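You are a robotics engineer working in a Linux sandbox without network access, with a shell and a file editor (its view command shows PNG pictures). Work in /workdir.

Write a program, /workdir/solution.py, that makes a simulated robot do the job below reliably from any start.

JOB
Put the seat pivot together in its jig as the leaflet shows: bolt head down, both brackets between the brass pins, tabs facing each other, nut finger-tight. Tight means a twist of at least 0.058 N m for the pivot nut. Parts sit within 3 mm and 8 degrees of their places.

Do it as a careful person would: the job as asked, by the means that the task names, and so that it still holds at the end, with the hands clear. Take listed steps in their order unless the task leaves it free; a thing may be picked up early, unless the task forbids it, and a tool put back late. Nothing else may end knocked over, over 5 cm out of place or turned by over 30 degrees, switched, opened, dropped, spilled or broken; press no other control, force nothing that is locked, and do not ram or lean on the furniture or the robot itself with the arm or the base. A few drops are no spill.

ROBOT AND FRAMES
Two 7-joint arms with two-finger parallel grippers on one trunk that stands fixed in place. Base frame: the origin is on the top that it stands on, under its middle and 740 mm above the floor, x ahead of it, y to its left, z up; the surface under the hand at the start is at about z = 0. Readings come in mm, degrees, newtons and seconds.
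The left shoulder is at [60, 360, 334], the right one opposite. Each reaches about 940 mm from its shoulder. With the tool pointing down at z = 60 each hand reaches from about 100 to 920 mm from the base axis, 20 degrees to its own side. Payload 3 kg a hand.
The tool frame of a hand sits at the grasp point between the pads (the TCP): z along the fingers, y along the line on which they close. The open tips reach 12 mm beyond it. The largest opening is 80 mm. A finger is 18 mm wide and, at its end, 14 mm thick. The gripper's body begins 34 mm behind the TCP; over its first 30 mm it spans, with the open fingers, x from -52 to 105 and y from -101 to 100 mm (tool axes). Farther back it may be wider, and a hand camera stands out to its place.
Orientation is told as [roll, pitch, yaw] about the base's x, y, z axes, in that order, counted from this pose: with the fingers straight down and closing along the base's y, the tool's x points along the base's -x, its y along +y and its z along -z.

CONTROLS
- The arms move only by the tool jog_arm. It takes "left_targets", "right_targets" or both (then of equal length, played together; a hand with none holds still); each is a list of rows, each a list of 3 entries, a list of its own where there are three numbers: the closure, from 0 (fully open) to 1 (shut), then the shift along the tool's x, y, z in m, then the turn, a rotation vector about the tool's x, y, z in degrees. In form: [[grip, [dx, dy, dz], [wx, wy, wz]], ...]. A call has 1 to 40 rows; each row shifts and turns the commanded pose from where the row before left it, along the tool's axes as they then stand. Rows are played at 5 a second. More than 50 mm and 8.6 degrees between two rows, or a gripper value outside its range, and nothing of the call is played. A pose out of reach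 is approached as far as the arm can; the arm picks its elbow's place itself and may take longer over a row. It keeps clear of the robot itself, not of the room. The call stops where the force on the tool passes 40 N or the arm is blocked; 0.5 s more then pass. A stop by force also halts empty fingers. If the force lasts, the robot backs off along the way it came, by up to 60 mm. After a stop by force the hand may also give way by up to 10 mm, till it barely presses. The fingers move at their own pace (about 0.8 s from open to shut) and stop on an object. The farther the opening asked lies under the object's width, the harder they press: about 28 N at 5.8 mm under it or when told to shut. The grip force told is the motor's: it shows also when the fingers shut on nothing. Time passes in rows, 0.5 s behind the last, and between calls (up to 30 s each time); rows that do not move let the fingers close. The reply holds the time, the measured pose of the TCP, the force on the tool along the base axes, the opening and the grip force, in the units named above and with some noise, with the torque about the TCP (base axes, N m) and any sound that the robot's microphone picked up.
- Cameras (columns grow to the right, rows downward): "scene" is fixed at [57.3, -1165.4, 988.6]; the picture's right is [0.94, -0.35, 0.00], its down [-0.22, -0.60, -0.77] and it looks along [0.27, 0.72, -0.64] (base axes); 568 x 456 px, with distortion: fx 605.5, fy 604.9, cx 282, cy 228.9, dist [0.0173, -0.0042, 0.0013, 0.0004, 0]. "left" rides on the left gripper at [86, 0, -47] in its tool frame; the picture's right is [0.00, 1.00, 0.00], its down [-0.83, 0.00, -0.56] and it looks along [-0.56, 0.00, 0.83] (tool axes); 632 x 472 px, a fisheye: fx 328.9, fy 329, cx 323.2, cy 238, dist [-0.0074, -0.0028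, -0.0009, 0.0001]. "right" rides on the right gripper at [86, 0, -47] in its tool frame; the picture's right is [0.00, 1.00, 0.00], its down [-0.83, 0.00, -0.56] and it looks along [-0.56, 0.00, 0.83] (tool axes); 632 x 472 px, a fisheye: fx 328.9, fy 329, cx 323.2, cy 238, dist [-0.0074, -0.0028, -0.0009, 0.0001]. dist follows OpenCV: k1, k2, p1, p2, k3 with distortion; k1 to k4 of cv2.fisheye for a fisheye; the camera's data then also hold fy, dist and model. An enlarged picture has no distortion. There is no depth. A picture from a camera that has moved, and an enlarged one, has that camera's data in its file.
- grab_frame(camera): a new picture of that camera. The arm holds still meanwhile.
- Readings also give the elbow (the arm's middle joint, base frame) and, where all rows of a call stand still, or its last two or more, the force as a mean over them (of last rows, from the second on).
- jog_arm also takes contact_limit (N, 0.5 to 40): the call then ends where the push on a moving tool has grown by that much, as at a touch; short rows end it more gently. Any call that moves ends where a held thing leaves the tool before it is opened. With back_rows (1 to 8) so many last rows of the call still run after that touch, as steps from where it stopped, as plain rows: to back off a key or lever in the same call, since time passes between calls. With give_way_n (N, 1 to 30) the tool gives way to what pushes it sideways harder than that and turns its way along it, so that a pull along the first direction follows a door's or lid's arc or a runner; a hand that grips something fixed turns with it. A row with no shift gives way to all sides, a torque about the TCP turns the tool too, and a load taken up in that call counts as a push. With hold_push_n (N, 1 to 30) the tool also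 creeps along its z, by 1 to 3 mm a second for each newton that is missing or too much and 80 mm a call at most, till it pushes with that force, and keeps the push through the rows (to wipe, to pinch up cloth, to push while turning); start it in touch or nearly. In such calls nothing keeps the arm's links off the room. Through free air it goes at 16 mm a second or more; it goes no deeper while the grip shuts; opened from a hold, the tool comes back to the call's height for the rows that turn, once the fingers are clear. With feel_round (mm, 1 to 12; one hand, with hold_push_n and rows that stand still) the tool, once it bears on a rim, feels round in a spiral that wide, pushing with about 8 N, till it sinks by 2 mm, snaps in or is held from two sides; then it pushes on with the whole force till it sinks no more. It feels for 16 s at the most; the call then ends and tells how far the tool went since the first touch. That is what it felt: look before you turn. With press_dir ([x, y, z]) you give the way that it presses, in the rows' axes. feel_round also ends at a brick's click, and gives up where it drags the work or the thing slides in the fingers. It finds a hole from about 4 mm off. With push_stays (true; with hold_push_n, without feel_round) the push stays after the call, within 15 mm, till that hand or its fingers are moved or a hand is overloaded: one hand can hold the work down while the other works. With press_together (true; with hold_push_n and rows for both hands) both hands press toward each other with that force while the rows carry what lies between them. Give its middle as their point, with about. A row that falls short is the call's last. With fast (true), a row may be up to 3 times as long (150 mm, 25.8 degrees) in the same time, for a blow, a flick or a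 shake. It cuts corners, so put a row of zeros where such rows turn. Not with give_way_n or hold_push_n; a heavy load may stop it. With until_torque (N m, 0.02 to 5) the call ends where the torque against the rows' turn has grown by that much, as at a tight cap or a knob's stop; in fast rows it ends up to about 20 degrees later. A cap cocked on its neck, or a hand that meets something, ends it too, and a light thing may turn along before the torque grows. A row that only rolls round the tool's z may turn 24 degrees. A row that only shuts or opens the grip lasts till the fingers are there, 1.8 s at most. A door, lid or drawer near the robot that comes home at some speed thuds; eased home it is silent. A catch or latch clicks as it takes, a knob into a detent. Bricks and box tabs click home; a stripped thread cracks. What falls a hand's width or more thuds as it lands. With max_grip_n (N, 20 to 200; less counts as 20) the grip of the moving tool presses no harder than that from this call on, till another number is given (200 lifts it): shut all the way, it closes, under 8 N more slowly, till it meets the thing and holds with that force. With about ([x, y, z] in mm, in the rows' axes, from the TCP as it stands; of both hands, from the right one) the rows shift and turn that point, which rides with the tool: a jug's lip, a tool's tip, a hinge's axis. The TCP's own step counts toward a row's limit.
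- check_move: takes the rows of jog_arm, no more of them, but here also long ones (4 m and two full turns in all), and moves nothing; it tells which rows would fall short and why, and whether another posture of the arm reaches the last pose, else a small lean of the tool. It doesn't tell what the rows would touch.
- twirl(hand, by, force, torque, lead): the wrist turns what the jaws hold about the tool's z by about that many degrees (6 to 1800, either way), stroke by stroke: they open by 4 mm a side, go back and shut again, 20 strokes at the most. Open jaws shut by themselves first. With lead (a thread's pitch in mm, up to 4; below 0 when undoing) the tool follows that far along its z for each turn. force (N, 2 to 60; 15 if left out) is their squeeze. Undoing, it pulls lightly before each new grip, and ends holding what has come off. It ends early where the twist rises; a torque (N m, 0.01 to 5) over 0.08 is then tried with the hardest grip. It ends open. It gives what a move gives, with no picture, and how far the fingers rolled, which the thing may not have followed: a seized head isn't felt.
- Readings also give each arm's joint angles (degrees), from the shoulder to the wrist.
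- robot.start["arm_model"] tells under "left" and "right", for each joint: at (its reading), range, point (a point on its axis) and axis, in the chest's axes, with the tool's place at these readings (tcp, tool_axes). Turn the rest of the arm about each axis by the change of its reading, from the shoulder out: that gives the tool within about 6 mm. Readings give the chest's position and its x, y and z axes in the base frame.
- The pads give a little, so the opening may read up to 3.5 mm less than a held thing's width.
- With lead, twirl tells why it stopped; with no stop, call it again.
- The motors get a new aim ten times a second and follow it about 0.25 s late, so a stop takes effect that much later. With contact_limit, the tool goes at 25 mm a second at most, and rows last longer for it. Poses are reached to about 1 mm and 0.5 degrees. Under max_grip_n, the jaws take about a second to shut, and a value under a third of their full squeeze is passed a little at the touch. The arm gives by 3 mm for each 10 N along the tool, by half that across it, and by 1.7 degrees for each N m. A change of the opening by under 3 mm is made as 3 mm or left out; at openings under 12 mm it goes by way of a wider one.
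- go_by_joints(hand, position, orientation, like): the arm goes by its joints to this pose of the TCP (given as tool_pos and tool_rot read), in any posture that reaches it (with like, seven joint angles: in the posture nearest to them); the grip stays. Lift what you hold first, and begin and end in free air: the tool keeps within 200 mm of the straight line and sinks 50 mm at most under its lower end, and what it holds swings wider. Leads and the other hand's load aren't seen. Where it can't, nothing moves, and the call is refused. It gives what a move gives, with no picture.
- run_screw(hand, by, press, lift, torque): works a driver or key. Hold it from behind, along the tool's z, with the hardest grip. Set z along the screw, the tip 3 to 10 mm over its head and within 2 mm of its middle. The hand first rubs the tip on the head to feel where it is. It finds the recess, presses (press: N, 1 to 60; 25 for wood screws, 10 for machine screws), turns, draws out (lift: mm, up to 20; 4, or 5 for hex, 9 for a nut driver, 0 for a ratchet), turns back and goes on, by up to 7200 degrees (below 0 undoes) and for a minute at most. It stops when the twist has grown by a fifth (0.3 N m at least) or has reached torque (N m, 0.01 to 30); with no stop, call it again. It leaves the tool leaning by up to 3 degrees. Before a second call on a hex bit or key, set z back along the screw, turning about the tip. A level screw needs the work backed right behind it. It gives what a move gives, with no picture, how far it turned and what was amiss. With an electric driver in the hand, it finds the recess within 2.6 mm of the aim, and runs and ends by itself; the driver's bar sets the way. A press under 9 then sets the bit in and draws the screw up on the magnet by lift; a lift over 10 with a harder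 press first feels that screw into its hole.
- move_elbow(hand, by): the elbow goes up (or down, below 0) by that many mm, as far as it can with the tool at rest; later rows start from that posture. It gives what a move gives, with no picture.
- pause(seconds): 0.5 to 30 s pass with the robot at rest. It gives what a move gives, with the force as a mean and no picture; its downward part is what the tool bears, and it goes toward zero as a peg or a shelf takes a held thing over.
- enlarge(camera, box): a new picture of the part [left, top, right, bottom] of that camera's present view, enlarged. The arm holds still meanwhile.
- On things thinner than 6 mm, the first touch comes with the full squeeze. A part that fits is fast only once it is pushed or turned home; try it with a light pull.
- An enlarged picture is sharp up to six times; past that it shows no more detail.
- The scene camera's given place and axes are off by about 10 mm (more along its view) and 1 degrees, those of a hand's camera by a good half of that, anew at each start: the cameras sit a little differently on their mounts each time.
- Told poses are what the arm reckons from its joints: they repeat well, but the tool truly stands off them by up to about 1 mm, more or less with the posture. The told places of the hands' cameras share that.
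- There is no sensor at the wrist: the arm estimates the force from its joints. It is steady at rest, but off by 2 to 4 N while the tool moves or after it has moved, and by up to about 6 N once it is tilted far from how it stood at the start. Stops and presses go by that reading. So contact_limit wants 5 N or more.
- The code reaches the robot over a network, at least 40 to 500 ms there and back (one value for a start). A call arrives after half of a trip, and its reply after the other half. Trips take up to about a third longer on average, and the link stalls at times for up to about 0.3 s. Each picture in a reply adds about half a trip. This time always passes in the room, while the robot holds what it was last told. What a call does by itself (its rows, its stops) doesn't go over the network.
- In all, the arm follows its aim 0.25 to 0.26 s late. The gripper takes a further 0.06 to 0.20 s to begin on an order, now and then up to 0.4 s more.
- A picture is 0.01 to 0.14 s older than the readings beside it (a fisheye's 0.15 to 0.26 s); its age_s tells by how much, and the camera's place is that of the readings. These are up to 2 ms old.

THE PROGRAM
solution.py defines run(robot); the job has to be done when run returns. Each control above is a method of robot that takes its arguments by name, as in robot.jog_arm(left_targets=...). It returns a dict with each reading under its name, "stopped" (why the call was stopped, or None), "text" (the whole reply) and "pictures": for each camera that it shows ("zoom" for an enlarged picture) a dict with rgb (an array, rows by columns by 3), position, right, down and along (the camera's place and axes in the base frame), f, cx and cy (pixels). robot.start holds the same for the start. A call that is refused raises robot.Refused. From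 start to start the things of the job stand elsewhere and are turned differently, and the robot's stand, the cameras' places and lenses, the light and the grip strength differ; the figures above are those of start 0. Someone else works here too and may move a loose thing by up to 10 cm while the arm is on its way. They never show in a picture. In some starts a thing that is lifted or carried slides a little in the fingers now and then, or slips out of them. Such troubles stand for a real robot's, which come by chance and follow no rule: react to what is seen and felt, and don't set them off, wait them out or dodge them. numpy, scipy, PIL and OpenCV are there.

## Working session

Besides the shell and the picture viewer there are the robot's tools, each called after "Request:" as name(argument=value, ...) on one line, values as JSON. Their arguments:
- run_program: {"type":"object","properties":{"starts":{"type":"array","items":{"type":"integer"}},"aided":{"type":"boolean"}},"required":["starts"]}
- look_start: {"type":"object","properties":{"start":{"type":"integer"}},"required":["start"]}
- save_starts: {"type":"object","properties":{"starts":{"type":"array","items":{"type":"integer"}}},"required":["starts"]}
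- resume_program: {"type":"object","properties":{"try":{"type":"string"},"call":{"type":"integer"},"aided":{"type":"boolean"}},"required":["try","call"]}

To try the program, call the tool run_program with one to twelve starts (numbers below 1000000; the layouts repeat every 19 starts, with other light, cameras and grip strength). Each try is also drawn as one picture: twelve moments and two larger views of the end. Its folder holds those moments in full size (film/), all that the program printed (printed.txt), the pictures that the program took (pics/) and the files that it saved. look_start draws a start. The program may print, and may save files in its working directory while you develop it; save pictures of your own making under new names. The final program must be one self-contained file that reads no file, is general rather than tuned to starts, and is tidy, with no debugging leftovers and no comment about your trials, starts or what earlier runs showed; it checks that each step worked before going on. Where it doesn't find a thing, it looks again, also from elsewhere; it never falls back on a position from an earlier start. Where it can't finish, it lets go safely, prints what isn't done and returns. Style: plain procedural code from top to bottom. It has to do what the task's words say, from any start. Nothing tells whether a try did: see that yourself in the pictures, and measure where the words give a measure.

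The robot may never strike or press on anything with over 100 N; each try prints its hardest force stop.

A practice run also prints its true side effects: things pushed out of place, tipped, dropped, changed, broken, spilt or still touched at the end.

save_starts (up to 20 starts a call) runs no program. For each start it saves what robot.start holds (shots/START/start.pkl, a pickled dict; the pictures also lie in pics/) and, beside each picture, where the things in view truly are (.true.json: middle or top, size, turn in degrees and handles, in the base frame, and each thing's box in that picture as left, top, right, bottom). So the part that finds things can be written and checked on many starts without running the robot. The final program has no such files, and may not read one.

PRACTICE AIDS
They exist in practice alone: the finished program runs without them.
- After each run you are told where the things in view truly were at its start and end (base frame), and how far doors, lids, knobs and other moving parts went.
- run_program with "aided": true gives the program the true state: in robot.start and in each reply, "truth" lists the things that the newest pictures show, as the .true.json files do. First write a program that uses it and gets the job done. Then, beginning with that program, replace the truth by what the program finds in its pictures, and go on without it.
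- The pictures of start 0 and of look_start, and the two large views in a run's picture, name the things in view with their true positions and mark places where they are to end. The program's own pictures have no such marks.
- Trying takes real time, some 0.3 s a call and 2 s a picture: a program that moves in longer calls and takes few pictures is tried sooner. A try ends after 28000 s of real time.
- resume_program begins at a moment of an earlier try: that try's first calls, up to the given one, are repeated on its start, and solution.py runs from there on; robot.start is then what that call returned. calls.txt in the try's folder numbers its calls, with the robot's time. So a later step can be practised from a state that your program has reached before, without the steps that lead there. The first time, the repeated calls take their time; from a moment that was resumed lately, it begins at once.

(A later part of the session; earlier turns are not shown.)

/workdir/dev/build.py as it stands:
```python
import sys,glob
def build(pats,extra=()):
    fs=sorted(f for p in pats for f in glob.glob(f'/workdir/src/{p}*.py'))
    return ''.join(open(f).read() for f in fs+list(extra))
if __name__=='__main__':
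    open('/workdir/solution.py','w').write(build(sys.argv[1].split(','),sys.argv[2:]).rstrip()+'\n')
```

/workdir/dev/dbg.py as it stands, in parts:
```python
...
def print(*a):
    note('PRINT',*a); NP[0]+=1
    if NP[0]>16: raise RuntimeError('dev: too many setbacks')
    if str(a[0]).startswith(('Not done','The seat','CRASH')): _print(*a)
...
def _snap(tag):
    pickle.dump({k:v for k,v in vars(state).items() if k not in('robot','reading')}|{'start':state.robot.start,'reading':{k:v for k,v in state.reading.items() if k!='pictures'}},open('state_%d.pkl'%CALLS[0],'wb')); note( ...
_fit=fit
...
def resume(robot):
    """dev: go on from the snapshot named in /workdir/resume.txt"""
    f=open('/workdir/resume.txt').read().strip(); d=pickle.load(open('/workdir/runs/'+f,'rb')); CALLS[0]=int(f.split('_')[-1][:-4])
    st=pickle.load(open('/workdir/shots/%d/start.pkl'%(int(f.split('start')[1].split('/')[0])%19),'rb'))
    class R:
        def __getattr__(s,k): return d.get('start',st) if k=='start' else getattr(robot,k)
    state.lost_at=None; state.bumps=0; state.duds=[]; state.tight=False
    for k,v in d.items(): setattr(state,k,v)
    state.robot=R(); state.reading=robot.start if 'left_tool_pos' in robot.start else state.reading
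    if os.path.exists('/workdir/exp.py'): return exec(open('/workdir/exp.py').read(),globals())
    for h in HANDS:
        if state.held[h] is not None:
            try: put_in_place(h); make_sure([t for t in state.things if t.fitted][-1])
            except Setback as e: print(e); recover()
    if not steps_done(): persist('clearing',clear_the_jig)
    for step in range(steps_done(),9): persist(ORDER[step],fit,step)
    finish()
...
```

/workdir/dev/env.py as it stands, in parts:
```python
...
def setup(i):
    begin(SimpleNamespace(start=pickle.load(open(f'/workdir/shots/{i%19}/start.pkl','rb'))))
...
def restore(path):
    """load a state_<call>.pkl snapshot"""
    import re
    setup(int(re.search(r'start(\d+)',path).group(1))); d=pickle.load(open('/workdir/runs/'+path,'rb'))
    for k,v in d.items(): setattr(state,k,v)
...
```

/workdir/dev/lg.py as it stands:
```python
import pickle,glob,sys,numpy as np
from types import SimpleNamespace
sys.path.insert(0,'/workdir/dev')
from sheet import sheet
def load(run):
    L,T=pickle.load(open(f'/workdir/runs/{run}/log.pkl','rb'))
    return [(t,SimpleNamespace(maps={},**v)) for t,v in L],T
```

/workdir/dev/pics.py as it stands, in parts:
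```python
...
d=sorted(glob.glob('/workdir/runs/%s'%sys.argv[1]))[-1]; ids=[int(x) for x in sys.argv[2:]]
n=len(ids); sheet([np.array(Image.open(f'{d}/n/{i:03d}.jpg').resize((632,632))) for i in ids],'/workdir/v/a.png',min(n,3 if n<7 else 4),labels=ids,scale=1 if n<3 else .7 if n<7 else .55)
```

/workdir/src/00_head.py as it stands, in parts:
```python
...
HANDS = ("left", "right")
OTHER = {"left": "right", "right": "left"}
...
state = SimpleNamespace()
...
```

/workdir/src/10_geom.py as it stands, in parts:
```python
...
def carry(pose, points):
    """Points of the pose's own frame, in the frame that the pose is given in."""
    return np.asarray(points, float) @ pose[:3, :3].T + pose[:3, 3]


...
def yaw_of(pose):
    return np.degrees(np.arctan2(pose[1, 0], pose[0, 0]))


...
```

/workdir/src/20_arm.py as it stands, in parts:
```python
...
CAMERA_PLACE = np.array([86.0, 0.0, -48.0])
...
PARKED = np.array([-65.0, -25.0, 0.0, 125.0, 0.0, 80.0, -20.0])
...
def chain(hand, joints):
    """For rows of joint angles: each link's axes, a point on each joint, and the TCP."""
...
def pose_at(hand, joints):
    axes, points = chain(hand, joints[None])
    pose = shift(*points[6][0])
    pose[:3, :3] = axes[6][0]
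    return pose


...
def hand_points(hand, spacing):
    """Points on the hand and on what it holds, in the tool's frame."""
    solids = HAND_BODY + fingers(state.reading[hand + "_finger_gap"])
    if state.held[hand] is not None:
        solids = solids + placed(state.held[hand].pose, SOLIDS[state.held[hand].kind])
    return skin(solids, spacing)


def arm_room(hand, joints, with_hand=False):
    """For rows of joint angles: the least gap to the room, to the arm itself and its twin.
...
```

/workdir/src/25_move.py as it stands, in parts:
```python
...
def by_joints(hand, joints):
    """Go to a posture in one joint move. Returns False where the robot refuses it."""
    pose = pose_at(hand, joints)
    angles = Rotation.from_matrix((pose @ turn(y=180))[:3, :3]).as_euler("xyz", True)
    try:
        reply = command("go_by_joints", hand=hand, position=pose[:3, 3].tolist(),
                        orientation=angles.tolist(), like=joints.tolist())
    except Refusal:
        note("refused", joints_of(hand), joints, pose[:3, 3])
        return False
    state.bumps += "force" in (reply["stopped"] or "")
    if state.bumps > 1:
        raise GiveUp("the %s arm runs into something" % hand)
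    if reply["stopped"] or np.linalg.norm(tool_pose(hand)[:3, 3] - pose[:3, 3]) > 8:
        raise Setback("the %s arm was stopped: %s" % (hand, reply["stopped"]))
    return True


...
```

```bash
cd /workdir && sed -n '79,82p;123,124p;135,168p' runs/027_start1/notes.txt | cut -c1-150; ls shots/1/pics; grep -i "spacer" runs/027_start1/truth.txt | head
```

```text
c198 328s  ===== fit spacer cpu 131 real 696
c206 344s  STOPPED go_by_joints stopped (right hand): the arm was blocked (hand on something outside); the commanded pose  [-62.9 -24.9  -1.7 124.9  -
c206 344s  PRINT Trying another view: the right arm was stopped: stopped (right hand): the arm was blocked (hand on something outside); the commanded 
c207 345s  refused [-24.6   4.   26.1 105.6 -17.5  80.9  29. ] [40.15 45.42 40.42 83.49 -4.   66.79 74.78] [229.48 309.66 200.  ]
c285 458s  ===== fit spacer cpu 143 real 837
c291 471s  STOPPED go_by_joints stopped (right hand): the arm was blocked (hand on something outside); the commanded pose  [-62.9 -25.   -1.7 125.1  -
c297 477s  STOPPED go_by_joints stopped (right hand): the arm was blocked (hand on something outside); the commanded pose  [-62.8 -25.1  -1.8 125.2  -
c297 477s  PRINT Trying another view: the right arm was stopped: stopped (right hand): the arm was blocked (hand on something outside); the commanded 
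c304 489s [45] small [(np.float64(0.54), 'spacer'), (np.float64(0.47), 'spacer')] [ 343.42 -176.44   18.95]
c309 496s [46] second 0 spacer [ 356.35 -184.22   18.92] 90.00
c309 496s  PRINT Could not look at a spacer: no place to look from
c314 502s [47] small [(np.float64(1.16), 'nut'), (np.float64(1.14), 'nut'), (np.float64(0.53), 'spacer')] [ 188.33 -135.59    5.42]
c317 505s [48] small [] [ 221.29 -126.17   18.87]
c317 505s  PRINT Looking for the spacer again
c336 555s  refused [-32.4 -16.7   8.6 127.9  -9.   94.  -23.5] [40.11 45.47 40.46 83.43 -4.05 66.83 74.77] [229.89 309.69 200.  ]
c337 557s  refused [  3.7  14.6  24.9 105.4  -6.5  80.7  25.8] [40.11 45.47 40.46 83.43 -4.05 66.83 74.77] [229.89 309.69 200.  ]
c338 558s  STOPPED go_by_joints stopped (right hand): the force on the tool passed its limit at 50 N (the readings are fro [-63.2 -25.   -1.4 124.9  -
c338 558s  PRINT Trying another view: the right arm was stopped: stopped (right hand): the force on the tool passed its limit at 50 N (the readings ar
c340 561s  refused [ 32.6  49.   54.9  87.4 -42.4  66.1  95.8] [ 32.92  56.22  53.82  87.94 -49.49  61.94  99.  ] [258.23 309.69 128.89]
c340 561s  refused [ 32.6  49.   54.9  87.4 -42.4  66.1  95.8] [ 32.76  52.61  54.36  87.67 -45.94  64.02  97.4 ] [259.63 310.26 164.17]
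c341 563s  jogged [-3.76  5.29  7.44 -0.87 -7.46  4.28  3.1 ]
c341 563s  refused [ 29.   57.9  61.8  86.8 -53.4  68.3 100.5] [ 32.92  56.22  53.82  87.94 -49.49  61.94  99.  ] [258.23 309.69 128.89]
c342 564s  jogged [-3.62  5.18  6.88 -0.64 -7.31  4.16  2.9 ]
c344 565s [49] small [(np.float64(1.35), 'spacer'), (np.float64(0.71), 'nut'), (np.float64(0.68), 'nut')] [241.53 309.69   5.37]
c344 565s  grasp cost 4.41
c345 596s  refused [ 29.3  61.3  60.7  87.3 -56.8  66.1 101.9] [ 42.36  59.35  40.11  80.49 -25.16  59.9   69.  ] [244.59 311.47  66.34]
c345 596s  refused [ 29.3  61.3  60.7  87.3 -56.8  66.1 101.9] [ 35.83  60.32  50.4   83.89 -40.98  63.    85.45] [245.67 306.45  89.62]
c345 596s  refused [ 29.3  61.3  60.7  87.3 -56.8  66.1 101.9] [ 33.65  60.65  53.84  85.03 -46.25  64.03  90.93] [248.55 306.66 100.79]
c346 598s  jogged [-3.45  5.05  6.86 -0.63 -7.85  3.87  2.67]
c346 598s  refused [ 30.2  65.7  60.7  84.4 -54.1  67.9  93.6] [ 42.36  59.35  40.11  80.49 -25.16  59.9   69.  ] [244.59 311.47  66.34]
c346 598s  refused [ 30.2  65.7  60.7  84.4 -54.1  67.9  93.6] [ 38.01  60.    46.97  82.76 -35.71  61.97  79.97] [244.06 307.15  80.17]
c347 599s  jogged [ -7.41   9.9   14.13  -1.56 -15.69   7.23   6.43]
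c347 599s  refused [ 30.6  69.9  61.1  81.2 -51.4  69.2  86.4] [ 42.36  59.35  40.11  80.49 -25.16  59.9   69.  ] [244.59 311.47  66.34]
c347 599s  refused [ 30.6  69.9  61.1  81.2 -51.4  69.2  86.4] [ 40.18  59.67  43.54  81.62 -30.43  60.93  74.48] [243.71 308.81  72.42]
c348 600s  jogged [ -9.88  12.73  18.96  -1.92 -21.77   9.17   8.92]
c348 600s  refused [ 30.3  72.4  62.5  79.7 -52.2  70.1  83.4] [ 42.36  59.35  40.11  80.49 -25.16  59.9   69.  ] [244.59 311.47  66.34]
c349 601s  jogged [-12.46  14.55  22.79  -1.59 -26.34   9.6   11.4 ]
c351 602s [50] before grasp spacer 0.77 [-0.21  0.    0.22]
c355 608s  at grasp [ 0.58 -0.37 -0.3 ]
c358 611s [51] held spacer 0.62 [-0.48  0.09  0.53] [ 0.15  0.22 -0.  ] 16.50
000_left.json
000_left.png
000_left.true.json
000_right.json
000_right.png
000_right.true.json
000_scene.json
000_scene.png
000_scene.true.json
c1 pivot spacer [241, 311, 6] yaw 7 tilt 0
c1 pivot spacer [186, -79, 6] yaw -89 tilt 0
c224 pivot spacer [186, -80, 6] yaw -89 tilt 0
c225 pivot spacer [186, -79, 50] yaw -89 tilt 0
c227 pivot spacer [186, -79, 143] yaw -89 tilt 0
c228 pivot spacer [271, -131, 155] yaw -148 tilt 0
c229 pivot spacer [271, -131, 135] yaw -148 tilt 0
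c230 pivot spacer [270, -131, 135] yaw -149 tilt 0
c232 pivot spacer [270, -131, 136] yaw -149 tilt 0
c234 pivot spacer [271, -131, 132] yaw -149 tilt 0
```

View /workdir/shots/1/pics/000_scene.png

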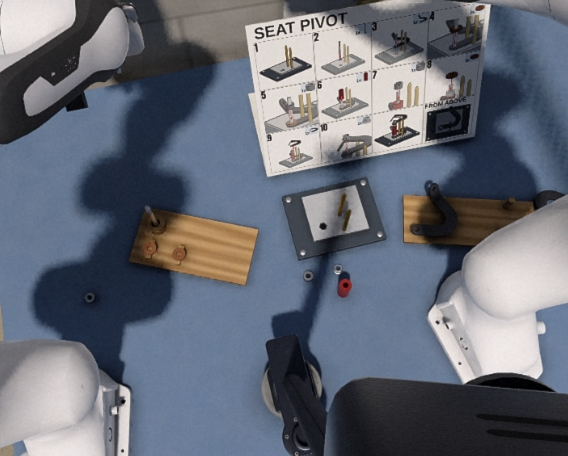

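```bash
cd /workdir && grep -i "leaflet" runs/027_start1/truth.txt | head -3; python3 - <<'E'
import json
for t in json.load(open('/workdir/shots/1/pics/000_scene.true.json')): print({k:v for k,v in t.items() if k in('name','centre','size','yaw','top')}) if isinstance(t,dict) else print(t)
E
cat > dev/t.py <<'E'
exec(open('/workdir/dev/env.py').read())
restore('027_start1/state_285.pkl')
state.reading['left_joint angles']=list(PARKED)
for j in ([-24.8,4.6,26.2,107.8,-18,78.3,29.9],[-21.8,5,25.8,102.1,-16,83,30.1],[6.8,17.1,26.4,102.5,-5.5,79.5,30]):
    j=np.array(j,float); p=pose_at('right',j); pts=carry(p,hand_points('right',6)); print(p[:3,3],yaw_of(p),pts.min(0),pts.max(0),arm_room('right',j[None],True))
    print('maxx',pts[pts[:,0].argmax()],'cam',carry(p,CAMERA_PLACE))
E
python3 dev/t.py; ls runs/027_start1/film | head -30
```

```text
c1 leaflet [487, -266, 133] yaw -92 tilt 0
c337 leaflet [493, -254, 133] yaw -89 tilt 0
c338 leaflet [483, -226, 133] yaw -89 tilt 0
time_s
things
[ 606.5 -405.6  363.4] 156.55097797423673 [ 508.2 -491.6  334.9] [ 689.7 -270.2  533.3] [-4.1]
maxx [ 689.7 -299.8  472.2] cam [ 535.  -358.3  411.9]
[ 615.6 -378.3  398.2] 157.02044954320414 [ 516.5 -466.1  371.2] [ 696.6 -245.6  566.5] [-9.9]
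maxx [ 696.6 -275.   511. ] cam [ 543.1 -332.8  447.1]
[543.5 -69.5 284.9] -175.75850253379647 [ 449.3 -166.5  265.1] [621.6  51.4 441.4] [14.5]
maxx [ 621.6 -131.1  423.4] cam [473.9 -69.3 354.7]
00_0s.png
01_34s.png
02_63s.png
03_87s.png
04_148s.png
05_186s.png
06_275s.png
07_348s.png
08_434s.png
09_555s.png
10_756s.png
11_934s.png
```

```bash
cd /workdir && cat > dev/t.py <<'E'
exec(open('/workdir/dev/env.py').read())
import json
tiles=[]
for i in range(19):
    st=pickle.load(open(f'/workdir/shots/{i}/start.pkl','rb')); p=st['pictures']['scene']
    T=json.load(open(f'/workdir/shots/{i}/pics/000_scene.true.json'))['things']
    lf=[t for t in T if 'leaflet' in t['name']]
    print(i,[ (np.round(t['centre'][:2]).tolist(),round(t['yaw'])) for t in lf], st['left_tool_pos'],st['right_tool_pos'])
    im=(255*(p['rgb']/255.)**.7).astype(np.uint8).copy(); R=np.array([p['right'],p['down'],p['along']]); 
    for x,c in((690,(255,0,0)),(760,(0,255,0))):
        q=(np.c_[np.full(40,x),np.linspace(-900,700,40),np.zeros(40)]-p['position'])@R.T
        for u in q[:,:2]/q[:,2:]*p['f']+(p['cx'],p['cy']): cv2.circle(im,(int(u[0]),int(u[1])),2,c,-1)
    im=cv2.resize(im,(340,273)); cv2.putText(im,str(i),(5,20),0,.7,(255,255,0),2); tiles.append(im)
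tiles.append(0*im)
cv2.imwrite('/workdir/v/a.png',np.vstack([np.hstack(tiles[i:i+5]) for i in range(0,20,5)])[...,::-1])
E
python3 dev/t.py
```

```text
0 [([625.0, -211.0], -83)] [513.7, 420.7, 323.5] [561.7, -59.9, 343.7]
1 [([487.0, -266.0], -92)] [486.4, 198.5, 315.3] [519.7, -197.2, 375.3]
2 [([586.0, -179.0], -89)] [621.9, 277.5, 357.8] [668.5, -187.0, 342.2]
3 [([591.0, -241.0], -95)] [443.5, 321.7, 337.0] [584.1, -200.7, 339.8]
4 [([658.0, -198.0], -89)] [524.6, 272.1, 392.6] [510.9, -112.0, 392.5]
5 [([621.0, -56.0], -81)] [581.7, 310.4, 292.8] [594.4, -218.2, 380.7]
6 [([604.0, -200.0], -93)] [652.6, 215.2, 298.3] [532.4, -302.8, 293.7]
7 [([661.0, -92.0], -88)] [516.2, 370.9, 355.2] [621.3, -16.3, 388.5]
8 [([618.0, -166.0], -96)] [511.2, 221.7, 373.0] [598.0, -300.3, 380.3]
9 [([586.0, -138.0], -93)] [420.8, 481.5, 359.3] [484.4, 28.0, 346.1]
10 [([595.0, -234.0], -90)] [415.1, 375.1, 384.1] [634.5, -34.8, 307.0]
11 [([626.0, -78.0], -100)] [480.5, 305.2, 294.9] [480.6, -66.1, 381.0]
12 [([611.0, -97.0], -81)] [618.0, 322.2, 340.6] [519.7, -183.1, 365.3]
13 [([570.0, -182.0], -87)] [513.5, 430.8, 319.6] [650.3, -129.3, 349.9]
14 [([595.0, -174.0], -92)] [525.0, 307.5, 391.5] [606.8, -231.6, 385.5]
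15 [([524.0, -85.0], -89)] [411.9, 388.0, 365.0] [553.5, 0.6, 379.5]
16 [([610.0, -34.0], -93)] [505.5, 450.1, 351.3] [482.4, -48.5, 386.3]
17 [([627.0, -206.0], -92)] [489.5, 311.8, 381.5] [649.6, -194.6, 306.4]
18 [([591.0, -249.0], -82)] [462.3, 315.6, 291.7] [584.5, -78.0, 327.0]
```

View /workdir/v/a.png

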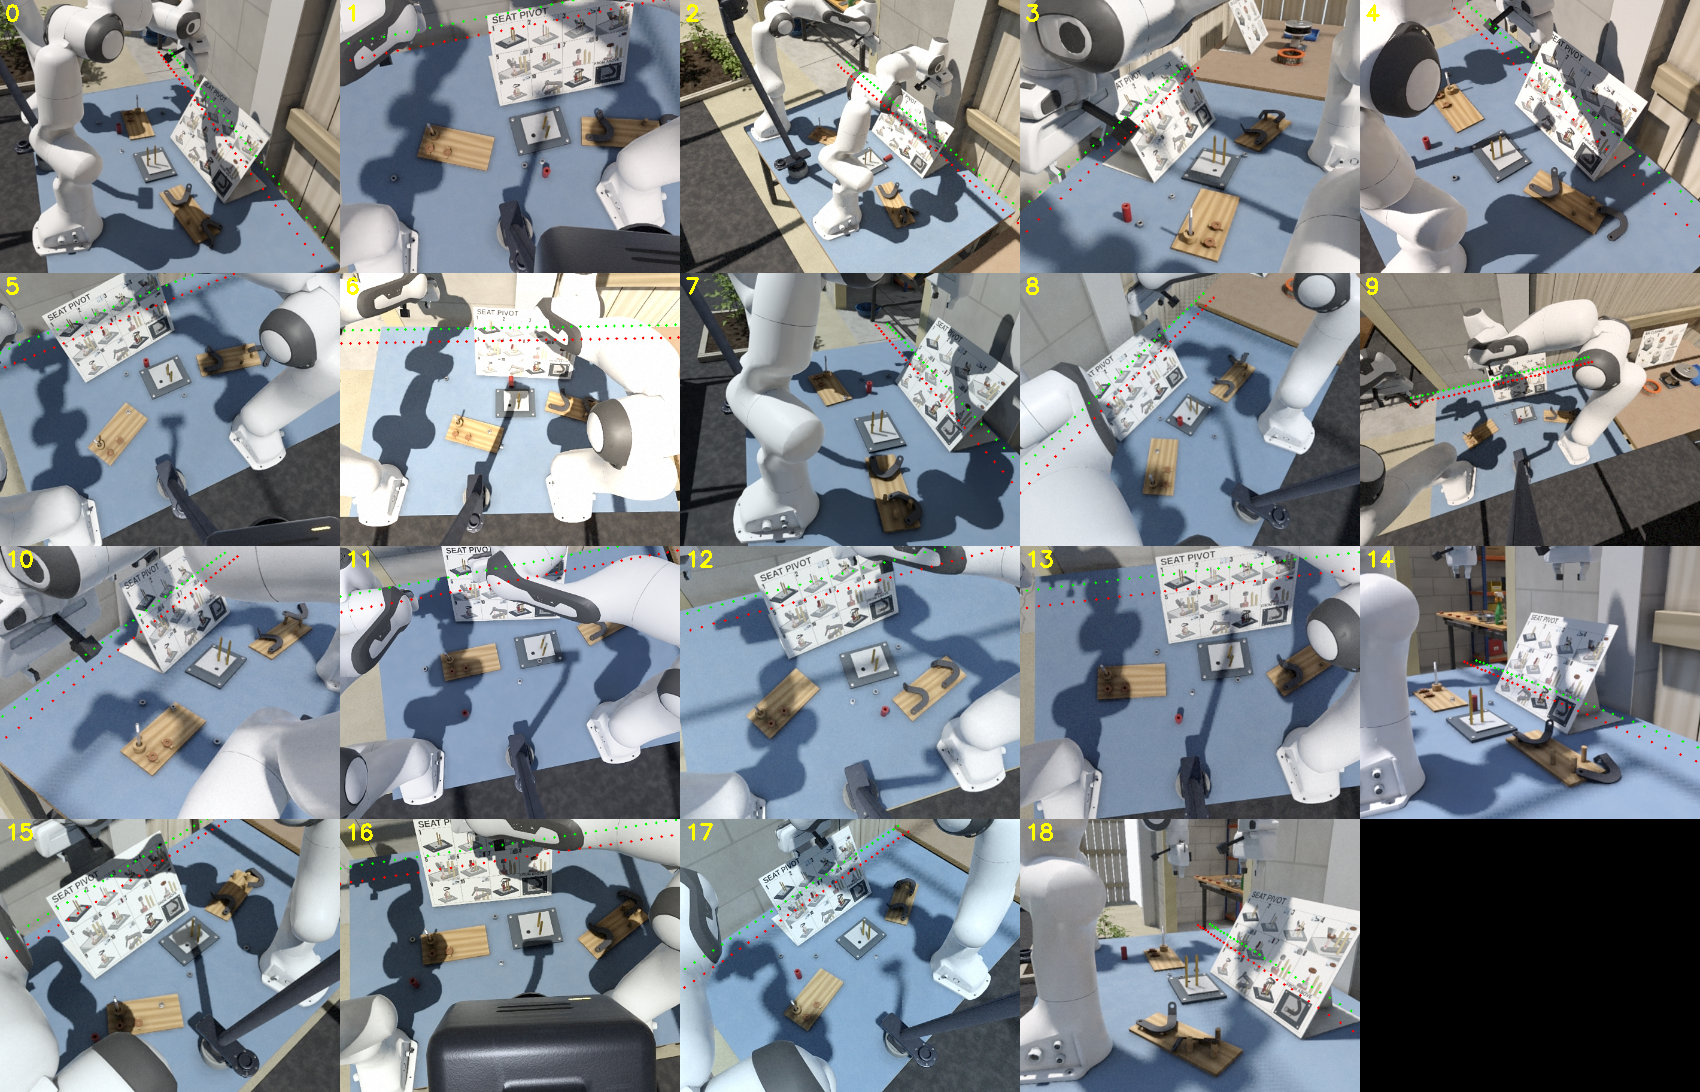

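```bash
cd /workdir && ls runs/027_start1; grep -i "refus" runs/027_start1/calls.txt | cut -c1-400 | head -5; grep -h "refused \[" runs/02[5-7]*/notes.txt | wc -l; grep -ih "was refused" runs/0*/notes.txt | cut -d' ' -f3- | cut -c1-330 | sort | uniq -c | sort -rn | head -8; cat dev/e_margin.py | head -40
```

```text
calls.txt
film
film.png
n
notes.txt
pics
printed.txt
solution.py
state_104.pkl
state_147.pkl
state_167.pkl
state_181.pkl
state_198.pkl
state_226.pkl
state_245.pkl
state_259.pkl
state_285.pkl
state_358.pkl
state_378.pkl
state_392.pkl
state_409.pkl
state_430.pkl
state_455.pkl
state_476.pkl
state_69.pkl
state_86.pkl
truth.txt
178
      1 was refused: it found no way there; nothing moved
      1  refused go_by_joints was refused: it found no way there; nothing moved [70.7 52.6  4.1 35.6 -3.1 91.9 73.2] [70.45 25.41  2.66 68.01 -2.04 86.7  73.39] [ 270.95 -292.71  436.54]
      1  refused go_by_joints was refused: it found no way there; nothing moved [70.4 49.8  4.1 43.4 -3.  87.  73.4] [67.75 51.46  7.4  63.19 -6.35 65.72 75.  ] [ 293.95 -373.29  176.73]
      1  refused go_by_joints was refused: it found no way there; nothing moved [69.  49.7  7.4 43.7 -5.7 87.  74. ] [67.75 51.46  7.4  63.19 -6.35 65.72 75.  ] [ 293.95 -373.29  176.73]
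      1  refused go_by_joints was refused: it found no way there; nothing moved [68.7 49.   7.7 45.  -5.9 86.4 74.1] [67.75 51.46  7.4  63.19 -6.35 65.72 75.  ] [ 293.95 -373.29  176.73]
      1  refused go_by_joints was refused: it found no way there; nothing moved [68.5 49.9  8.4 43.4 -6.5 87.2 74.4] [67.75 51.46  7.4  63.19 -6.35 65.72 75.  ] [ 293.95 -373.29  176.73]
      1  refused go_by_joints was refused: it found no way there; nothing moved [68.3 13.4 -4.4 88.1  5.2 79.  75.9] [ 76.56  71.03 -20.06  26.63  19.05  83.74 107.66] [ 319.79 -401.38  192.86]
      1  refused go_by_joints was refused: it found no way there; nothing moved [62.9 49.4 -3.2 71.2  4.  60.2 42.7] [ 77.54  70.41 -20.57  30.91  19.61  80.48 107.  ] [ 319.99 -402.    173.33]
import pickle
def note(*a,**k): pass
def run(robot):
    begin(robot); rng=np.random.default_rng(int(robot.start['left_tool_pos'][0])); out=[]
    for hand in HANDS:
        raised = shift(z=max(0, 430 - tool_pose(hand)[2, 3])) @ tool_pose(hand)
        glide(hand, raised, shift(x=min(0, 480 - raised[0, 3])) @ raised)
    add_thing("unknown", np.eye(4))
    for hand in HANDS:
        park(OTHER[hand]); n=0
        stage=pointing_down((380,-280,400),0); travel(hand,stage); home=joints_of(hand)
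        while n<45:
            pose=pointing_down((rng.uniform(130,290),rng.uniform(-520,-150),rng.uniform(150,260)),rng.uniform(-180,180),rng.choice([0,-25,-45,15]))
            J=postures(hand,pose); J=J[limit_room(hand,J)>5]
            if not len(J): continue
            J=J[np.argsort(((J[:,[2,4]]/100)**2).sum(1)+np.abs(J-home).max(1)/200)[:10]]
            r=arm_room(hand,J,True); j=J[r.argmax()]
            if not 0<r.max()<75: continue
            try:
                way=joint_way(hand,j,0)
                if len(way)>1: continue
            except Setback: continue
            n+=1
            near=j+(home-j)*min(1,25/np.abs(home-j).max())
            ok=[follow(hand,[near],60),follow(hand,[j],60)]
            out.append((hand,j,joints_of(OTHER[hand]),r.max(),arm_room(hand,near[None],True)[0],ok,joints_of(hand)))
            follow(hand,[home],60)
            pickle.dump(out,open('out.pkl','wb'))
```

```bash
cd /workdir && grep -n "go_by" runs/027_start8/calls.txt | head -3 | cut -c1-400; wc -l runs/027_start8/calls.txt; grep -n "refused\|jogged\|STOPPED" runs/027_start8/notes.txt | cut -c1-200 | head -20; ls runs/027_start8/pics | head -5; cat runs/027_start8/pics/$(ls runs/027_start8/pics | grep json | sed -n 20p) | head -c 600
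```

```text
3:3 6.3 s go_by_joints
4:4 7.6 s go_by_joints
9:9 11.4 s go_by_joints
263 runs/027_start8/calls.txt
23:c112 180s  refused [63.9 61.6  9.1 54.  18.5 58.2 98.8] [ 58.29  57.75  24.65  58.83 -22.43  67.57  31.  ] [ 297.18 -380.79  156.2 ]
24:c112 180s  refused [63.9 61.6  9.1 54.  18.5 58.2 98.8] [60.69 59.4  17.99 56.76 -4.89 63.56 60.06] [ 291.59 -395.06  143.65]
25:c112 180s  refused [63.9 61.6  9.1 54.  18.5 58.2 98.8] [62.3  60.5  13.54 55.38  6.8  60.88 79.43] [ 292.62 -407.18  140.86]
26:c113 184s  jogged [-14.1    6.8   28.36  -0.28 -29.5    1.42  10.57]
27:c113 184s  refused [ 48.2  67.3  41.9  55.1 -22.7  62.3  90. ] [ 58.29  57.75  24.65  58.83 -22.43  67.57  31.  ] [ 297.18 -380.79  156.2 ]
28:c113 184s  refused [ 48.2  67.3  41.9  55.1 -22.7  62.3  90. ] [ 59.89  58.85  20.21  57.45 -10.74  64.9   50.37] [ 292.53 -389.7   146.65]
29:c113 184s  refused [ 48.2  67.3  41.9  55.1 -22.7  62.3  90. ] [60.69 59.4  17.99 56.76 -4.89 63.56 60.06] [ 291.59 -395.06  143.65]
30:c114 188s  jogged [-21.89  28.5   69.01  -4.06 -71.91  19.94  19.04]
31:c114 188s  refused [ 38.8  87.9  87.   52.7 -76.8  83.5  79.1] [ 58.29  57.75  24.65  58.83 -22.43  67.57  31.  ] [ 297.18 -380.79  156.2 ]
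32:c114 188s  refused [ 38.8  87.9  87.   52.7 -76.8  83.5  79.1] [ 59.09  58.3   22.43  58.14 -16.59  66.23  40.69] [ 294.42 -384.92  150.81]
34:c120 200s  refused [  71.3   56.1    0.7   39.9  -11.1   60.9 -155. ] [  72.16   65.7    -2.17   52.63  -11.21   38.84 -151.  ] [ 354.71 -449.36  124.35]
35:c120 200s  refused [  71.3   56.1    0.7   39.9  -11.1   60.9 -155. ] [  71.73   60.9    -0.73   46.26  -11.16   49.87 -153.  ] [ 357.6  -457.61  226.9 ]
38:c129 216s  refused [63.1 61.4 10.4 54.6 17.5 57.7 99. ] [ 58.29  57.75  24.66  58.82 -22.44  67.59  31.  ] [ 297.17 -380.81  156.28]
39:c129 216s  refused [63.1 61.4 10.4 54.6 17.5 57.7 99. ] [60.35 59.32 18.55 57.01 -5.32 63.35 60.14] [ 291.43 -395.22  144.35]
40:c129 216s  refused [63.1 61.4 10.4 54.6 17.5 57.7 99. ] [61.73 60.36 14.47 55.8   6.09 60.52 79.57] [ 292.63 -407.1   141.54]
41:c130 220s  jogged [-13.33   6.84  27.13  -1.   -28.79   1.88  10.63]
42:c130 220s  refused [ 48.4  67.2  41.6  54.8 -22.7  62.4  90.2] [ 58.29  57.75  24.66  58.82 -22.44  67.59  31.  ] [ 297.17 -380.81  156.28]
43:c130 220s  refused [ 48.4  67.2  41.6  54.8 -22.7  62.4  90.2] [ 59.66  58.79  20.58  57.61 -11.03  64.76  50.43] [ 292.38 -389.88  147.23]
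44:c130 220s  refused [ 48.4  67.2  41.6  54.8 -22.7  62.4  90.2] [60.35 59.32 18.55 57.01 -5.32 63.35 60.14] [ 291.43 -395.22  144.35]
45:c131 222s  STOPPED jog_arm stopped in row 2 (right hand): the arm was blocked; the commanded pose is now the measured [ 44.1  73.1  55.6  54.  -37.7  66.8  94.4] [-63.3 -25.1  -1.5 125.   -0.4  79.
000_left.json
000_left.png
000_right.json
000_right.png
000_scene.json
{"position": [449.4, -251.8, 315.6], "right": [-0.571, -0.821, 0.0035], "down": [-0.6771, 0.4733, 0.5635], "along": [-0.4643, 0.3194, -0.8261], "f": 714.1, "cx": 318.5, "cy": 619.4, "age_s": 0.232}
```

```bash
cd /workdir && cat > dev/t.py <<'E'
exec(open('/workdir/dev/env.py').read())
import glob,re
setup(0); state.things=[]
data=[]
for f in sorted(glob.glob('/workdir/runs/02[5-7]*/notes.txt')):
    prev=''
    for l in open(f):
        if ' refused [' in l:
            a=[np.array(x.split(),float) for x in re.findall(r'\[([^\]]*)\]',l)]
            h=min(HANDS,key=lambda h:np.linalg.norm(pose_at(h,a[1])[:3,3]-a[2]))
            data.append((h,a[1],a[0],0,f.split('/')[-2]))
            if 'jogged' not in prev and 'refused' not in prev and 'STOPPED' not in prev and 'PRINT' not in prev: data.append((h,a[0],a[0],1,f.split('/')[-2]))
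        prev=l
def segd(a,b,c,d):
    t=np.linspace(0,1,25)[:,None]; return np.linalg.norm((a+t*(b-a))[:,None]-(c+t*(d-c)),axis=2).min()
def segs(h,j):
    ax,p=chain(h,j[None]); s,e,w,t=p[0][0],p[3][0],p[4][0],p[6][0]; fl=t-ax[6][0][:,2]*207
    return [(s*(1,1,0),s),(s,e),(e,w),(fl,t)]
seen=set()
for h,j,cur,ok,f in data:
    k=(h,tuple(np.round(j[:6]/6)),ok)
    if k in seen: continue
    seen.add(k); A=segs(h,j); B=segs(OTHER[h],PARKED)
    print(ok,h[0],f[4:],j.round(),pose_at(h,j)[:3,3].round(),'fore',[int(segd(*A[2],*b)) for b in B[:3]],'hand',[int(segd(*A[3],*b)) for b in B[:2]],'elbow',A[1][1].round(),'step',int(np.abs(j-cur).max()))
E
python3 dev/t.py | sort | cut -c1-200
```

```text
0 l start1 [ 48.  59.  33.  76. -25.  55. 105.] [ 270. -343.   69.] fore [252, 259, 437] hand [211, 246] elbow [230. 101. 437.] step 10
0 l start1 [ 51.  58.  28.  76. -20.  54. 102.] [ 270. -342.   67.] fore [248, 255, 431] hand [210, 247] elbow [220.  96. 442.] step 15
0 l start1 [ 55.  56.  24.  76. -15.  53. 100.] [ 271. -342.   69.] fore [245, 252, 425] hand [211, 247] elbow [209.  93. 448.] step 20
0 l start1 [ 74.  31.  -2.  91. -20.  54. -77.] [ 308. -301.  226.] fore [243, 223, 315] hand [210, 195] elbow [125. 134. 561.] step 16
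0 l start1 [ 77.  33.  -4.  86. -22.  57. -85.] [ 307. -322.  246.] fore [231, 203, 293] hand [201, 180] elbow [118. 124. 552.] step 35
0 l start1 [ 80.  36.  -6.  80. -24.  60. -93.] [ 303. -341.  266.] fore [219, 182, 271] hand [192, 164] elbow [110. 115. 544.] step 71
0 l start1 [58. 55. 19. 77. -9. 52. 97.] [ 274. -344.   73.] fore [244, 250, 418] hand [214, 249] elbow [199.  90. 454.] step 25
0 l start1 [61. 53. 14. 77. -4. 51. 95.] [ 279. -347.   81.] fore [243, 248, 410] hand [219, 251] elbow [188.  87. 460.] step 47
0 l start10 [73. 41. -6. 83.  5. 56. 54.] [ 327. -311.  166.] fore [267, 264, 365] hand [271, 271] elbow [148. 105. 518.] step 14
0 l start10 [75. 44. -7. 77.  6. 59. 61.] [ 309. -333.  171.] fore [245, 241, 349] hand [250, 251] elbow [140.  94. 505.] step 22
0 l start10 [78. 47. -8. 72.  7. 62. 69.] [ 289. -355.  177.] fore [221, 216, 333] hand [229, 229] elbow [131.  83. 492.] step 69
0 l start19 [  48.   19.   30.  128.  -12.   12. -185.] [ 180. -252.  200.] fore [297, 293, 398] hand [161, 195] elbow [143. 208. 611.] step 12
0 l start19 [ 33. -73. -78. 170. -65.  96.  17.] [228. 476. 143.] fore [892, 876, 889] hand [852, 868] elbow [-145.  591.  441.] step 20
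0 l start19 [ 37. -78. -83. 170. -70. 102.  27.] [222. 470. 130.] fore [887, 876, 894] hand [845, 860] elbow [-137.  609.  410.] step 68
0 l start19 [ 38.  11.  40. 120.  21.  59.  66.] [ 124. -186.  260.] fore [309, 265, 313] hand [185, 195] elbow [122. 244. 633.] step 16
0 l start19 [ 39.  13.  36. 116.  19.  61.  65.] [ 154. -193.  260.] fore [315, 273, 322] hand [192, 204] elbow [135. 236. 627.] step 16
0 l start19 [ 40.  16.  38. 121.  19.  54.  66.] [ 128. -189.  218.] fore [292, 268, 340] hand [183, 203] elbow [141. 226. 621.] step 11
0 l start22 [  60.    5.   17.  124.   -2.   51. -193.] [ 193. -173.  260.] fore [324, 278, 320] hand [229, 217] elbow [ 94. 256. 642.] step 90
0 l start22 [ 43. -62. -73. 170. -70.  66. -50.] [337. 429. 161.] fore [855, 841, 857] hand [830, 818] elbow [-82. 599. 505.] step 7
0 l start22 [ 47. -65. -79. 171. -75.  67. -53.] [336. 413. 145.] fore [851, 840, 861] hand [820, 811] elbow [-71. 620. 483.] step 48
0 l start24 [ 50.   1.  44. 139.  -1.  40.  95.] [  26. -124.  200.] fore [332, 307, 366] hand [238, 222] elbow [ 59. 272. 649.] step 54
0 l start8 [  70.   61.    4.   46.  -16.   50. -152.] [ 357. -457.  227.] fore [237, 232, 356] hand [255, 249] elbow [165.  62. 416.] step 11
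0 l start8 [  70.   66.    2.   53.  -16.   39. -149.] [ 355. -449.  125.] fore [236, 240, 416] hand [239, 240] elbow [168.  57. 389.] step 22
0 l start8 [  72.   61.   -1.   46.  -11.   50. -153.] [ 358. -458.  227.] fore [234, 230, 355] hand [255, 249] elbow [160.  60. 416.] step 11
0 l start8 [  72.   66.   -2.   53.  -11.   39. -151.] [ 355. -449.  124.] fore [233, 237, 414] hand [239, 240] elbow [162.  55. 389.] step 22
0 l start8 [ 46.  73.  51.  54. -36.  65.  75.] [ 277. -409.  122.] fore [261, 262, 430] hand [222, 263] elbow [232.  86. 379.] step 19
0 l start8 [ 49.  72.  46.  54. -33.  62.  55.] [ 278. -411.  108.] fore [254, 256, 433] hand [223, 260] elbow [226.  82. 378.] step 24
0 l start8 [ 50.  72.  44.  54. -32.  61.  45.] [ 279. -412.  102.] fore [250, 254, 434] hand [224, 259] elbow [222.  80. 377.] step 49
0 l start8 [ 53.  71.  37.  54. -29.  58.  16.] [ 284. -415.   86.] fore [243, 249, 436] hand [230, 254] elbow [212.  74. 376.] step 63
0 l start8 [ 54.  70.  35.  54. -28.  57.   6.] [ 286. -416.   83.] fore [241, 248, 437] hand [233, 253] elbow [209.  73. 376.] step 88
0 l start8 [ 55.  59.  30.  59. -28.  69.  33.] [ 297. -380.  156.] fore [237, 236, 373] hand [237, 237] elbow [201.  83. 435.] step 66
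0 l start8 [ 56.  60.  29.  58. -22.  67.  43.] [ 294. -386.  151.] fore [241, 241, 380] hand [234, 245] elbow [200.  81. 431.] step 53
0 l start8 [ 57.  60.  26.  57. -17.  65.  52.] [ 291. -391.  147.] fore [246, 246, 386] hand [233, 252] elbow [200.  80. 427.] step 38
0 l start8 [ 57.  61.  24.  57. -11.  64.  62.] [ 290. -396.  144.] fore [250, 250, 392] hand [232, 259] elbow [199.  79. 424.] step 38
0 l start8 [ 58.  58.  25.  59. -22.  68.  31.] [ 297. -381.  156.] fore [234, 233, 369] hand [238, 238] elbow [192.  81. 439.] step 67
0 l start8 [ 59.  58.  22.  58. -17.  66.  41.] [ 294. -385.  151.] fore [239, 238, 376] hand [235, 246] elbow [192.  79. 435.] step 64
0 l start8 [ 59.  59.  22.  58. -12.  65.  51.] [ 293. -391.  149.] fore [244, 244, 382] hand [234, 253] elbow [193.  78. 432.] step 39
0 l start8 [ 60.  59.  20.  57. -11.  65.  50.] [ 293. -390.  147.] fore [244, 244, 382] hand [234, 253] elbow [191.  77. 431.] step 39
0 l start8 [ 60.  69.  23.  53. -23.  51. -43.] [ 304. -422.   74.] fore [235, 245, 436] hand [244, 250] elbow [194.  65. 377.] step 122
0 l start8 [60. 59. 19. 57. -5. 63. 60.] [ 291. -395.  144.] fore [249, 249, 388] hand [234, 261] elbow [191.  76. 428.] step 38
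0 l start8 [60. 61. 17. 56.  3. 60. 81.] [ 293. -408.  143.] fore [260, 260, 401] hand [238, 275] elbow [195.  75. 420.] step 20
0 l start8 [61. 59. 18. 57. -5. 64. 60.] [ 292. -395.  144.] fore [248, 248, 388] hand [234, 261] elbow [190.  76. 427.] step 38
0 l start8 [61. 61. 16. 56.  5. 60. 83.] [ 292. -407.  138.] fore [260, 260, 403] hand [236, 277] elbow [193.  74. 418.] step 16
0 l start8 [62. 60. 14. 55.  7. 61. 79.] [ 293. -407.  141.] fore [257, 257, 399] hand [237, 276] elbow [189.  73. 420.] step 19
0 l start9 [  64.   44.   10.   75.   -3.   64. -117.] [ 287. -337.  181.] fore [248, 241, 349] hand [228, 239] elbow [170. 103. 503.] step 65
0 l start9 [  65.   44.    9.   74.   -3.   64. -127.] [ 289. -340.  186.] fore [246, 239, 344] hand [230, 238] elbow [166. 102. 504.] step 56
0 l start9 [  69.   44.    4.   73.   -3.   63. -157.] [ 295. -348.  201.] fore [242, 231, 331] hand [235, 235] elbow [155.  99. 506.] step 122
0 l start9 [ 41.  63.  51.  70. -29.  87.  47.] [ 222. -281.  122.] fore [249, 249, 407] hand [180, 226] elbow [250. 112. 429.] step 11
0 l start9 [ 47.  59.  40.  71. -19.  85.  42.] [ 219. -278.  114.] fore [240, 240, 400] hand [178, 225] elbow [229. 103. 444.] step 22
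0 l start9 [ 50.  56.  34.  71. -14.  84.  40.] [ 221. -278.  116.] fore [238, 238, 394] hand [180, 227] elbow [218. 100. 452.] step 56
0 l start9 [ 51.  46.  27.  80.  -5.  64. -16.] [ 259. -317.  161.] fore [264, 261, 380] hand [204, 242] elbow [208. 122. 502.] step 52
0 l start9 [ 55.  45.  22.  79.  -4.  64. -46.] [ 268. -322.  163.] fore [259, 256, 372] hand [211, 243] elbow [197. 115. 502.] step 120
0 l start9 [ 56.  45.  20.  78.  -4.  64. -56.] [ 271. -324.  164.] fore [257, 254, 370] hand [214, 243] elbow [193. 113. 502.] step 110
0 l start9 [ 57.  45.  18.  78.  -4.  64. -66.] [ 274. -326.  166.] fore [256, 252, 366] hand [216, 242] elbow [189. 111. 502.] step 103
0 l start9 [ 58.  45.  17.  77.  -4.  64. -77.] [ 277. -328.  168.] fore [254, 250, 363] hand [219, 242] elbow [185. 110. 502.] step 95
0 l start9 [ 61.  45.  14.  76.  -4.  64. -97.] [ 282. -333.  174.] fore [251, 246, 356] hand [224, 241] elbow [178. 106. 503.] step 80
0 l start9 [38. 46. 42. 84. -6. 67. 75.] [ 233. -305.  200.] fore [284, 276, 377] hand [181, 219] elbow [237. 150. 511.] step 4
0 l start9 [44. 47. 35. 83. -5. 64. 34.] [ 244. -309.  167.] fore [272, 270, 388] hand [191, 237] elbow [226. 134. 502.] step 20
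0 l start9 [46. 47. 31. 86.  2. 61. 69.] [ 233. -303.  141.] fore [270, 269, 402] hand [181, 244] elbow [222. 130. 500.] step 9
0 l start9 [47. 46. 32. 82. -5. 64. 14.] [ 250. -312.  163.] fore [269, 266, 385] hand [196, 239] elbow [219. 129. 502.] step 60
0 l start9 [49. 46. 28. 81. -5. 64. -6.] [ 256. -315.  162.] fore [266, 263, 382] hand [201, 241] elbow [211. 124. 502.] step 60
0 l start9 [50. 45. 26. 86.  6. 62. 67.] [ 234. -304.  144.] fore [268, 267, 396] hand [182, 244] elbow [211. 127. 506.] step 40
0 l start9 [59. 50. 17. 72.  0. 81. 33.] [ 240. -288.  144.] fore [247, 245, 371] hand [193, 236] elbow [188.  97. 479.] step 39
0 r start1 [ -13.   -3.  -26.  149. -102.   12.  -70.] [ 451. -621.  196.] fore [833, 718, 718] hand [932, 921] elbow [ 107. -409.  653.] step 54
0 r start1 [ -5. -14. -16. 143. -60.  38. -59.] [ 518. -579.  318.] fore [810, 689, 689] hand [924, 891] elbow [  58. -382.  660.] step 66
0 r start1 [ 33.  53.  54.  88. -46.  64.  97.] [260. 310. 164.] fore [254, 250, 378] hand [205, 205] elbow [ 259. -152.  488.] step 3
0 r start1 [ 33.  56.  54.  88. -49.  62.  99.] [258. 310. 129.] fore [252, 252, 405] hand [204, 204] elbow [ 267. -147.  469.] step 7
0 r start1 [ 34.  61.  54.  85. -46.  64.  91.] [249. 307. 101.] fore [254, 255, 426] hand [195, 214] elbow [ 272. -139.  446.] step 10
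0 r start1 [ 36.  60.  50.  84. -41.  63.  85.] [246. 306.  90.] fore [254, 257, 433] hand [193, 222] elbow [ 266. -133.  445.] step 16
0 r start1 [ 38.  60.  47.  83. -36.  62.  80.] [244. 307.  80.] fore [255, 259, 438] hand [191, 230] elbow [ 261. -127.  443.] step 18
0 r start1 [ 40.  60.  44.  82. -30.  61.  74.] [244. 309.  72.] fore [256, 262, 442] hand [190, 239] elbow [ 255. -121.  442.] step 20
0 r start1 [ 42.  35.  34. 100.   7.  41. 105.] [232. 317. 200.] fore [271, 265, 375] hand [177, 215] elbow [ 206. -165.  552.] step 75
0 r start1 [ 42.  59.  40.  80. -25.  60.  69.] [245. 311.  66.] fore [258, 265, 445] hand [190, 248] elbow [ 249. -116.  441.] step 32
0 r start1 [40. 45. 40. 83. -4. 67. 75.] [229. 310. 200.] fore [279, 271, 373] hand [176, 216] elbow [ 231. -146.  511.] step 64
0 r start9 [ 53.  35.  24. 102. -18.  47.  85.] [242. 273. 142.] fore [247, 245, 376] hand [201, 201] elbow [ 180. -147.  551.] step 6
0 r start9 [-104.  -92.   61.  163.   42.  116.  -55.] [ 208. -468.  260.] fore [454, 446, 506] hand [840, 842] elbow [206. -70. 363.] step 65
0 r start9 [-63.   2.  46. 157.  66.   9. -10.] [ 438. -526.  126.] fore [815, 710, 710] hand [951, 944] elbow [ 144. -395.  648.] step 41
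0 r start9 [-98. -89.  59. 163.  41. 113. -49.] [ 222. -460.  266.] fore [435, 422, 476] hand [836, 836] elbow [174. -58. 382.] step 10
1 l start1 [ 35.  12.   7. 106.  -2.  63.  48.] [513. -47. 316.] fore [570, 521, 525] hand [550, 545] elbow [171. 269. 627.] step 0
1 l start1 [ 54.  17.  12. 130.  -6.  34. -21.] [ 271. -131.  128.] fore [361, 359, 448] hand [310, 310] elbow [146. 212. 612.] step 0
1 l start10 [ 54.  22.   4. 121.  -2.  36.  -0.] [ 369. -131.  130.] fore [403, 402, 472] hand [384, 384] elbow [170. 199. 596.] step 0
1 l start19 [  59.   29.   17.  127.  -19.    2. -179.] [ 180. -252.  114.] fore [300, 308, 437] hand [161, 225] elbow [155. 158. 573.] step 0
1 l start19 [ 11. -45. -47. 170. -38.  63. -42.] [285. 491. 195.] fore [854, 777, 777] hand [880, 882] elbow [-109.  455.  597.] step 0
1 l start19 [ 43.  27.  33. 120.  14.  45.  63.] [ 154. -193.  131.] fore [285, 283, 404] hand [192, 239] elbow [179. 188. 585.] step 0
1 l start22 [  48.    4.   28.  126.   -2.   51. -103.] [ 193. -162.  260.] fore [333, 287, 328] hand [238, 226] elbow [ 94. 265. 644.] step 0
1 l start22 [ 12. -40. -30. 168. -37.  59. -32.] [329. 463. 221.] fore [818, 745, 745] hand [840, 818] elbow [-79. 432. 621.] step 0
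1 l start24 [ -3. -11.  22. 131.  -1.  60.  41.] [518. 211. 327.] fore [709, 622, 622] hand [728, 698] elbow [ 75. 330. 659.] step 0
1 l start8 [64. 62.  9. 54. 18. 58. 99.] [ 298. -420.  142.] fore [266, 266, 407] hand [245, 289] elbow [188.  70. 413.] step 0
1 l start9 [ 30.  10.   8. 103.   0.  79.  20.] [511.  18. 336.] fore [625, 556, 557] hand [588, 587] elbow [172. 284. 631.] step 0
1 r start1 [ -24.   11.  -40.  156. -156.  -22.  -84.] [ 187. -538.   88.] fore [875, 774, 774] hand [907, 918] elbow [ 151. -458.  632.] step 0
1 r start1 [ 29.  61.  61.  87. -57.  66. 102.] [258. 309. 129.] fore [255, 255, 408] hand [204, 204] elbow [ 283. -152.  450.] step 0
1 r start9 [ 52.  30.  26. 100. -16.  54.  84.] [242. 273. 200.] fore [255, 240, 337] hand [201, 201] elbow [ 170. -165.  572.] step 0
1 r start9 [-41. -61.  38. 160.  35.  84.  10.] [ 331. -330.  312.] fore [581, 496, 497] hand [741, 736] elbow [ -92. -161.  543.] step 0
1 r start9 [-90.  23.  71. 170. 108. -33.  -9.] [ 191. -502.   75.] fore [802, 804, 813] hand [856, 855] elbow [ 138. -510.  613.] step 0
```

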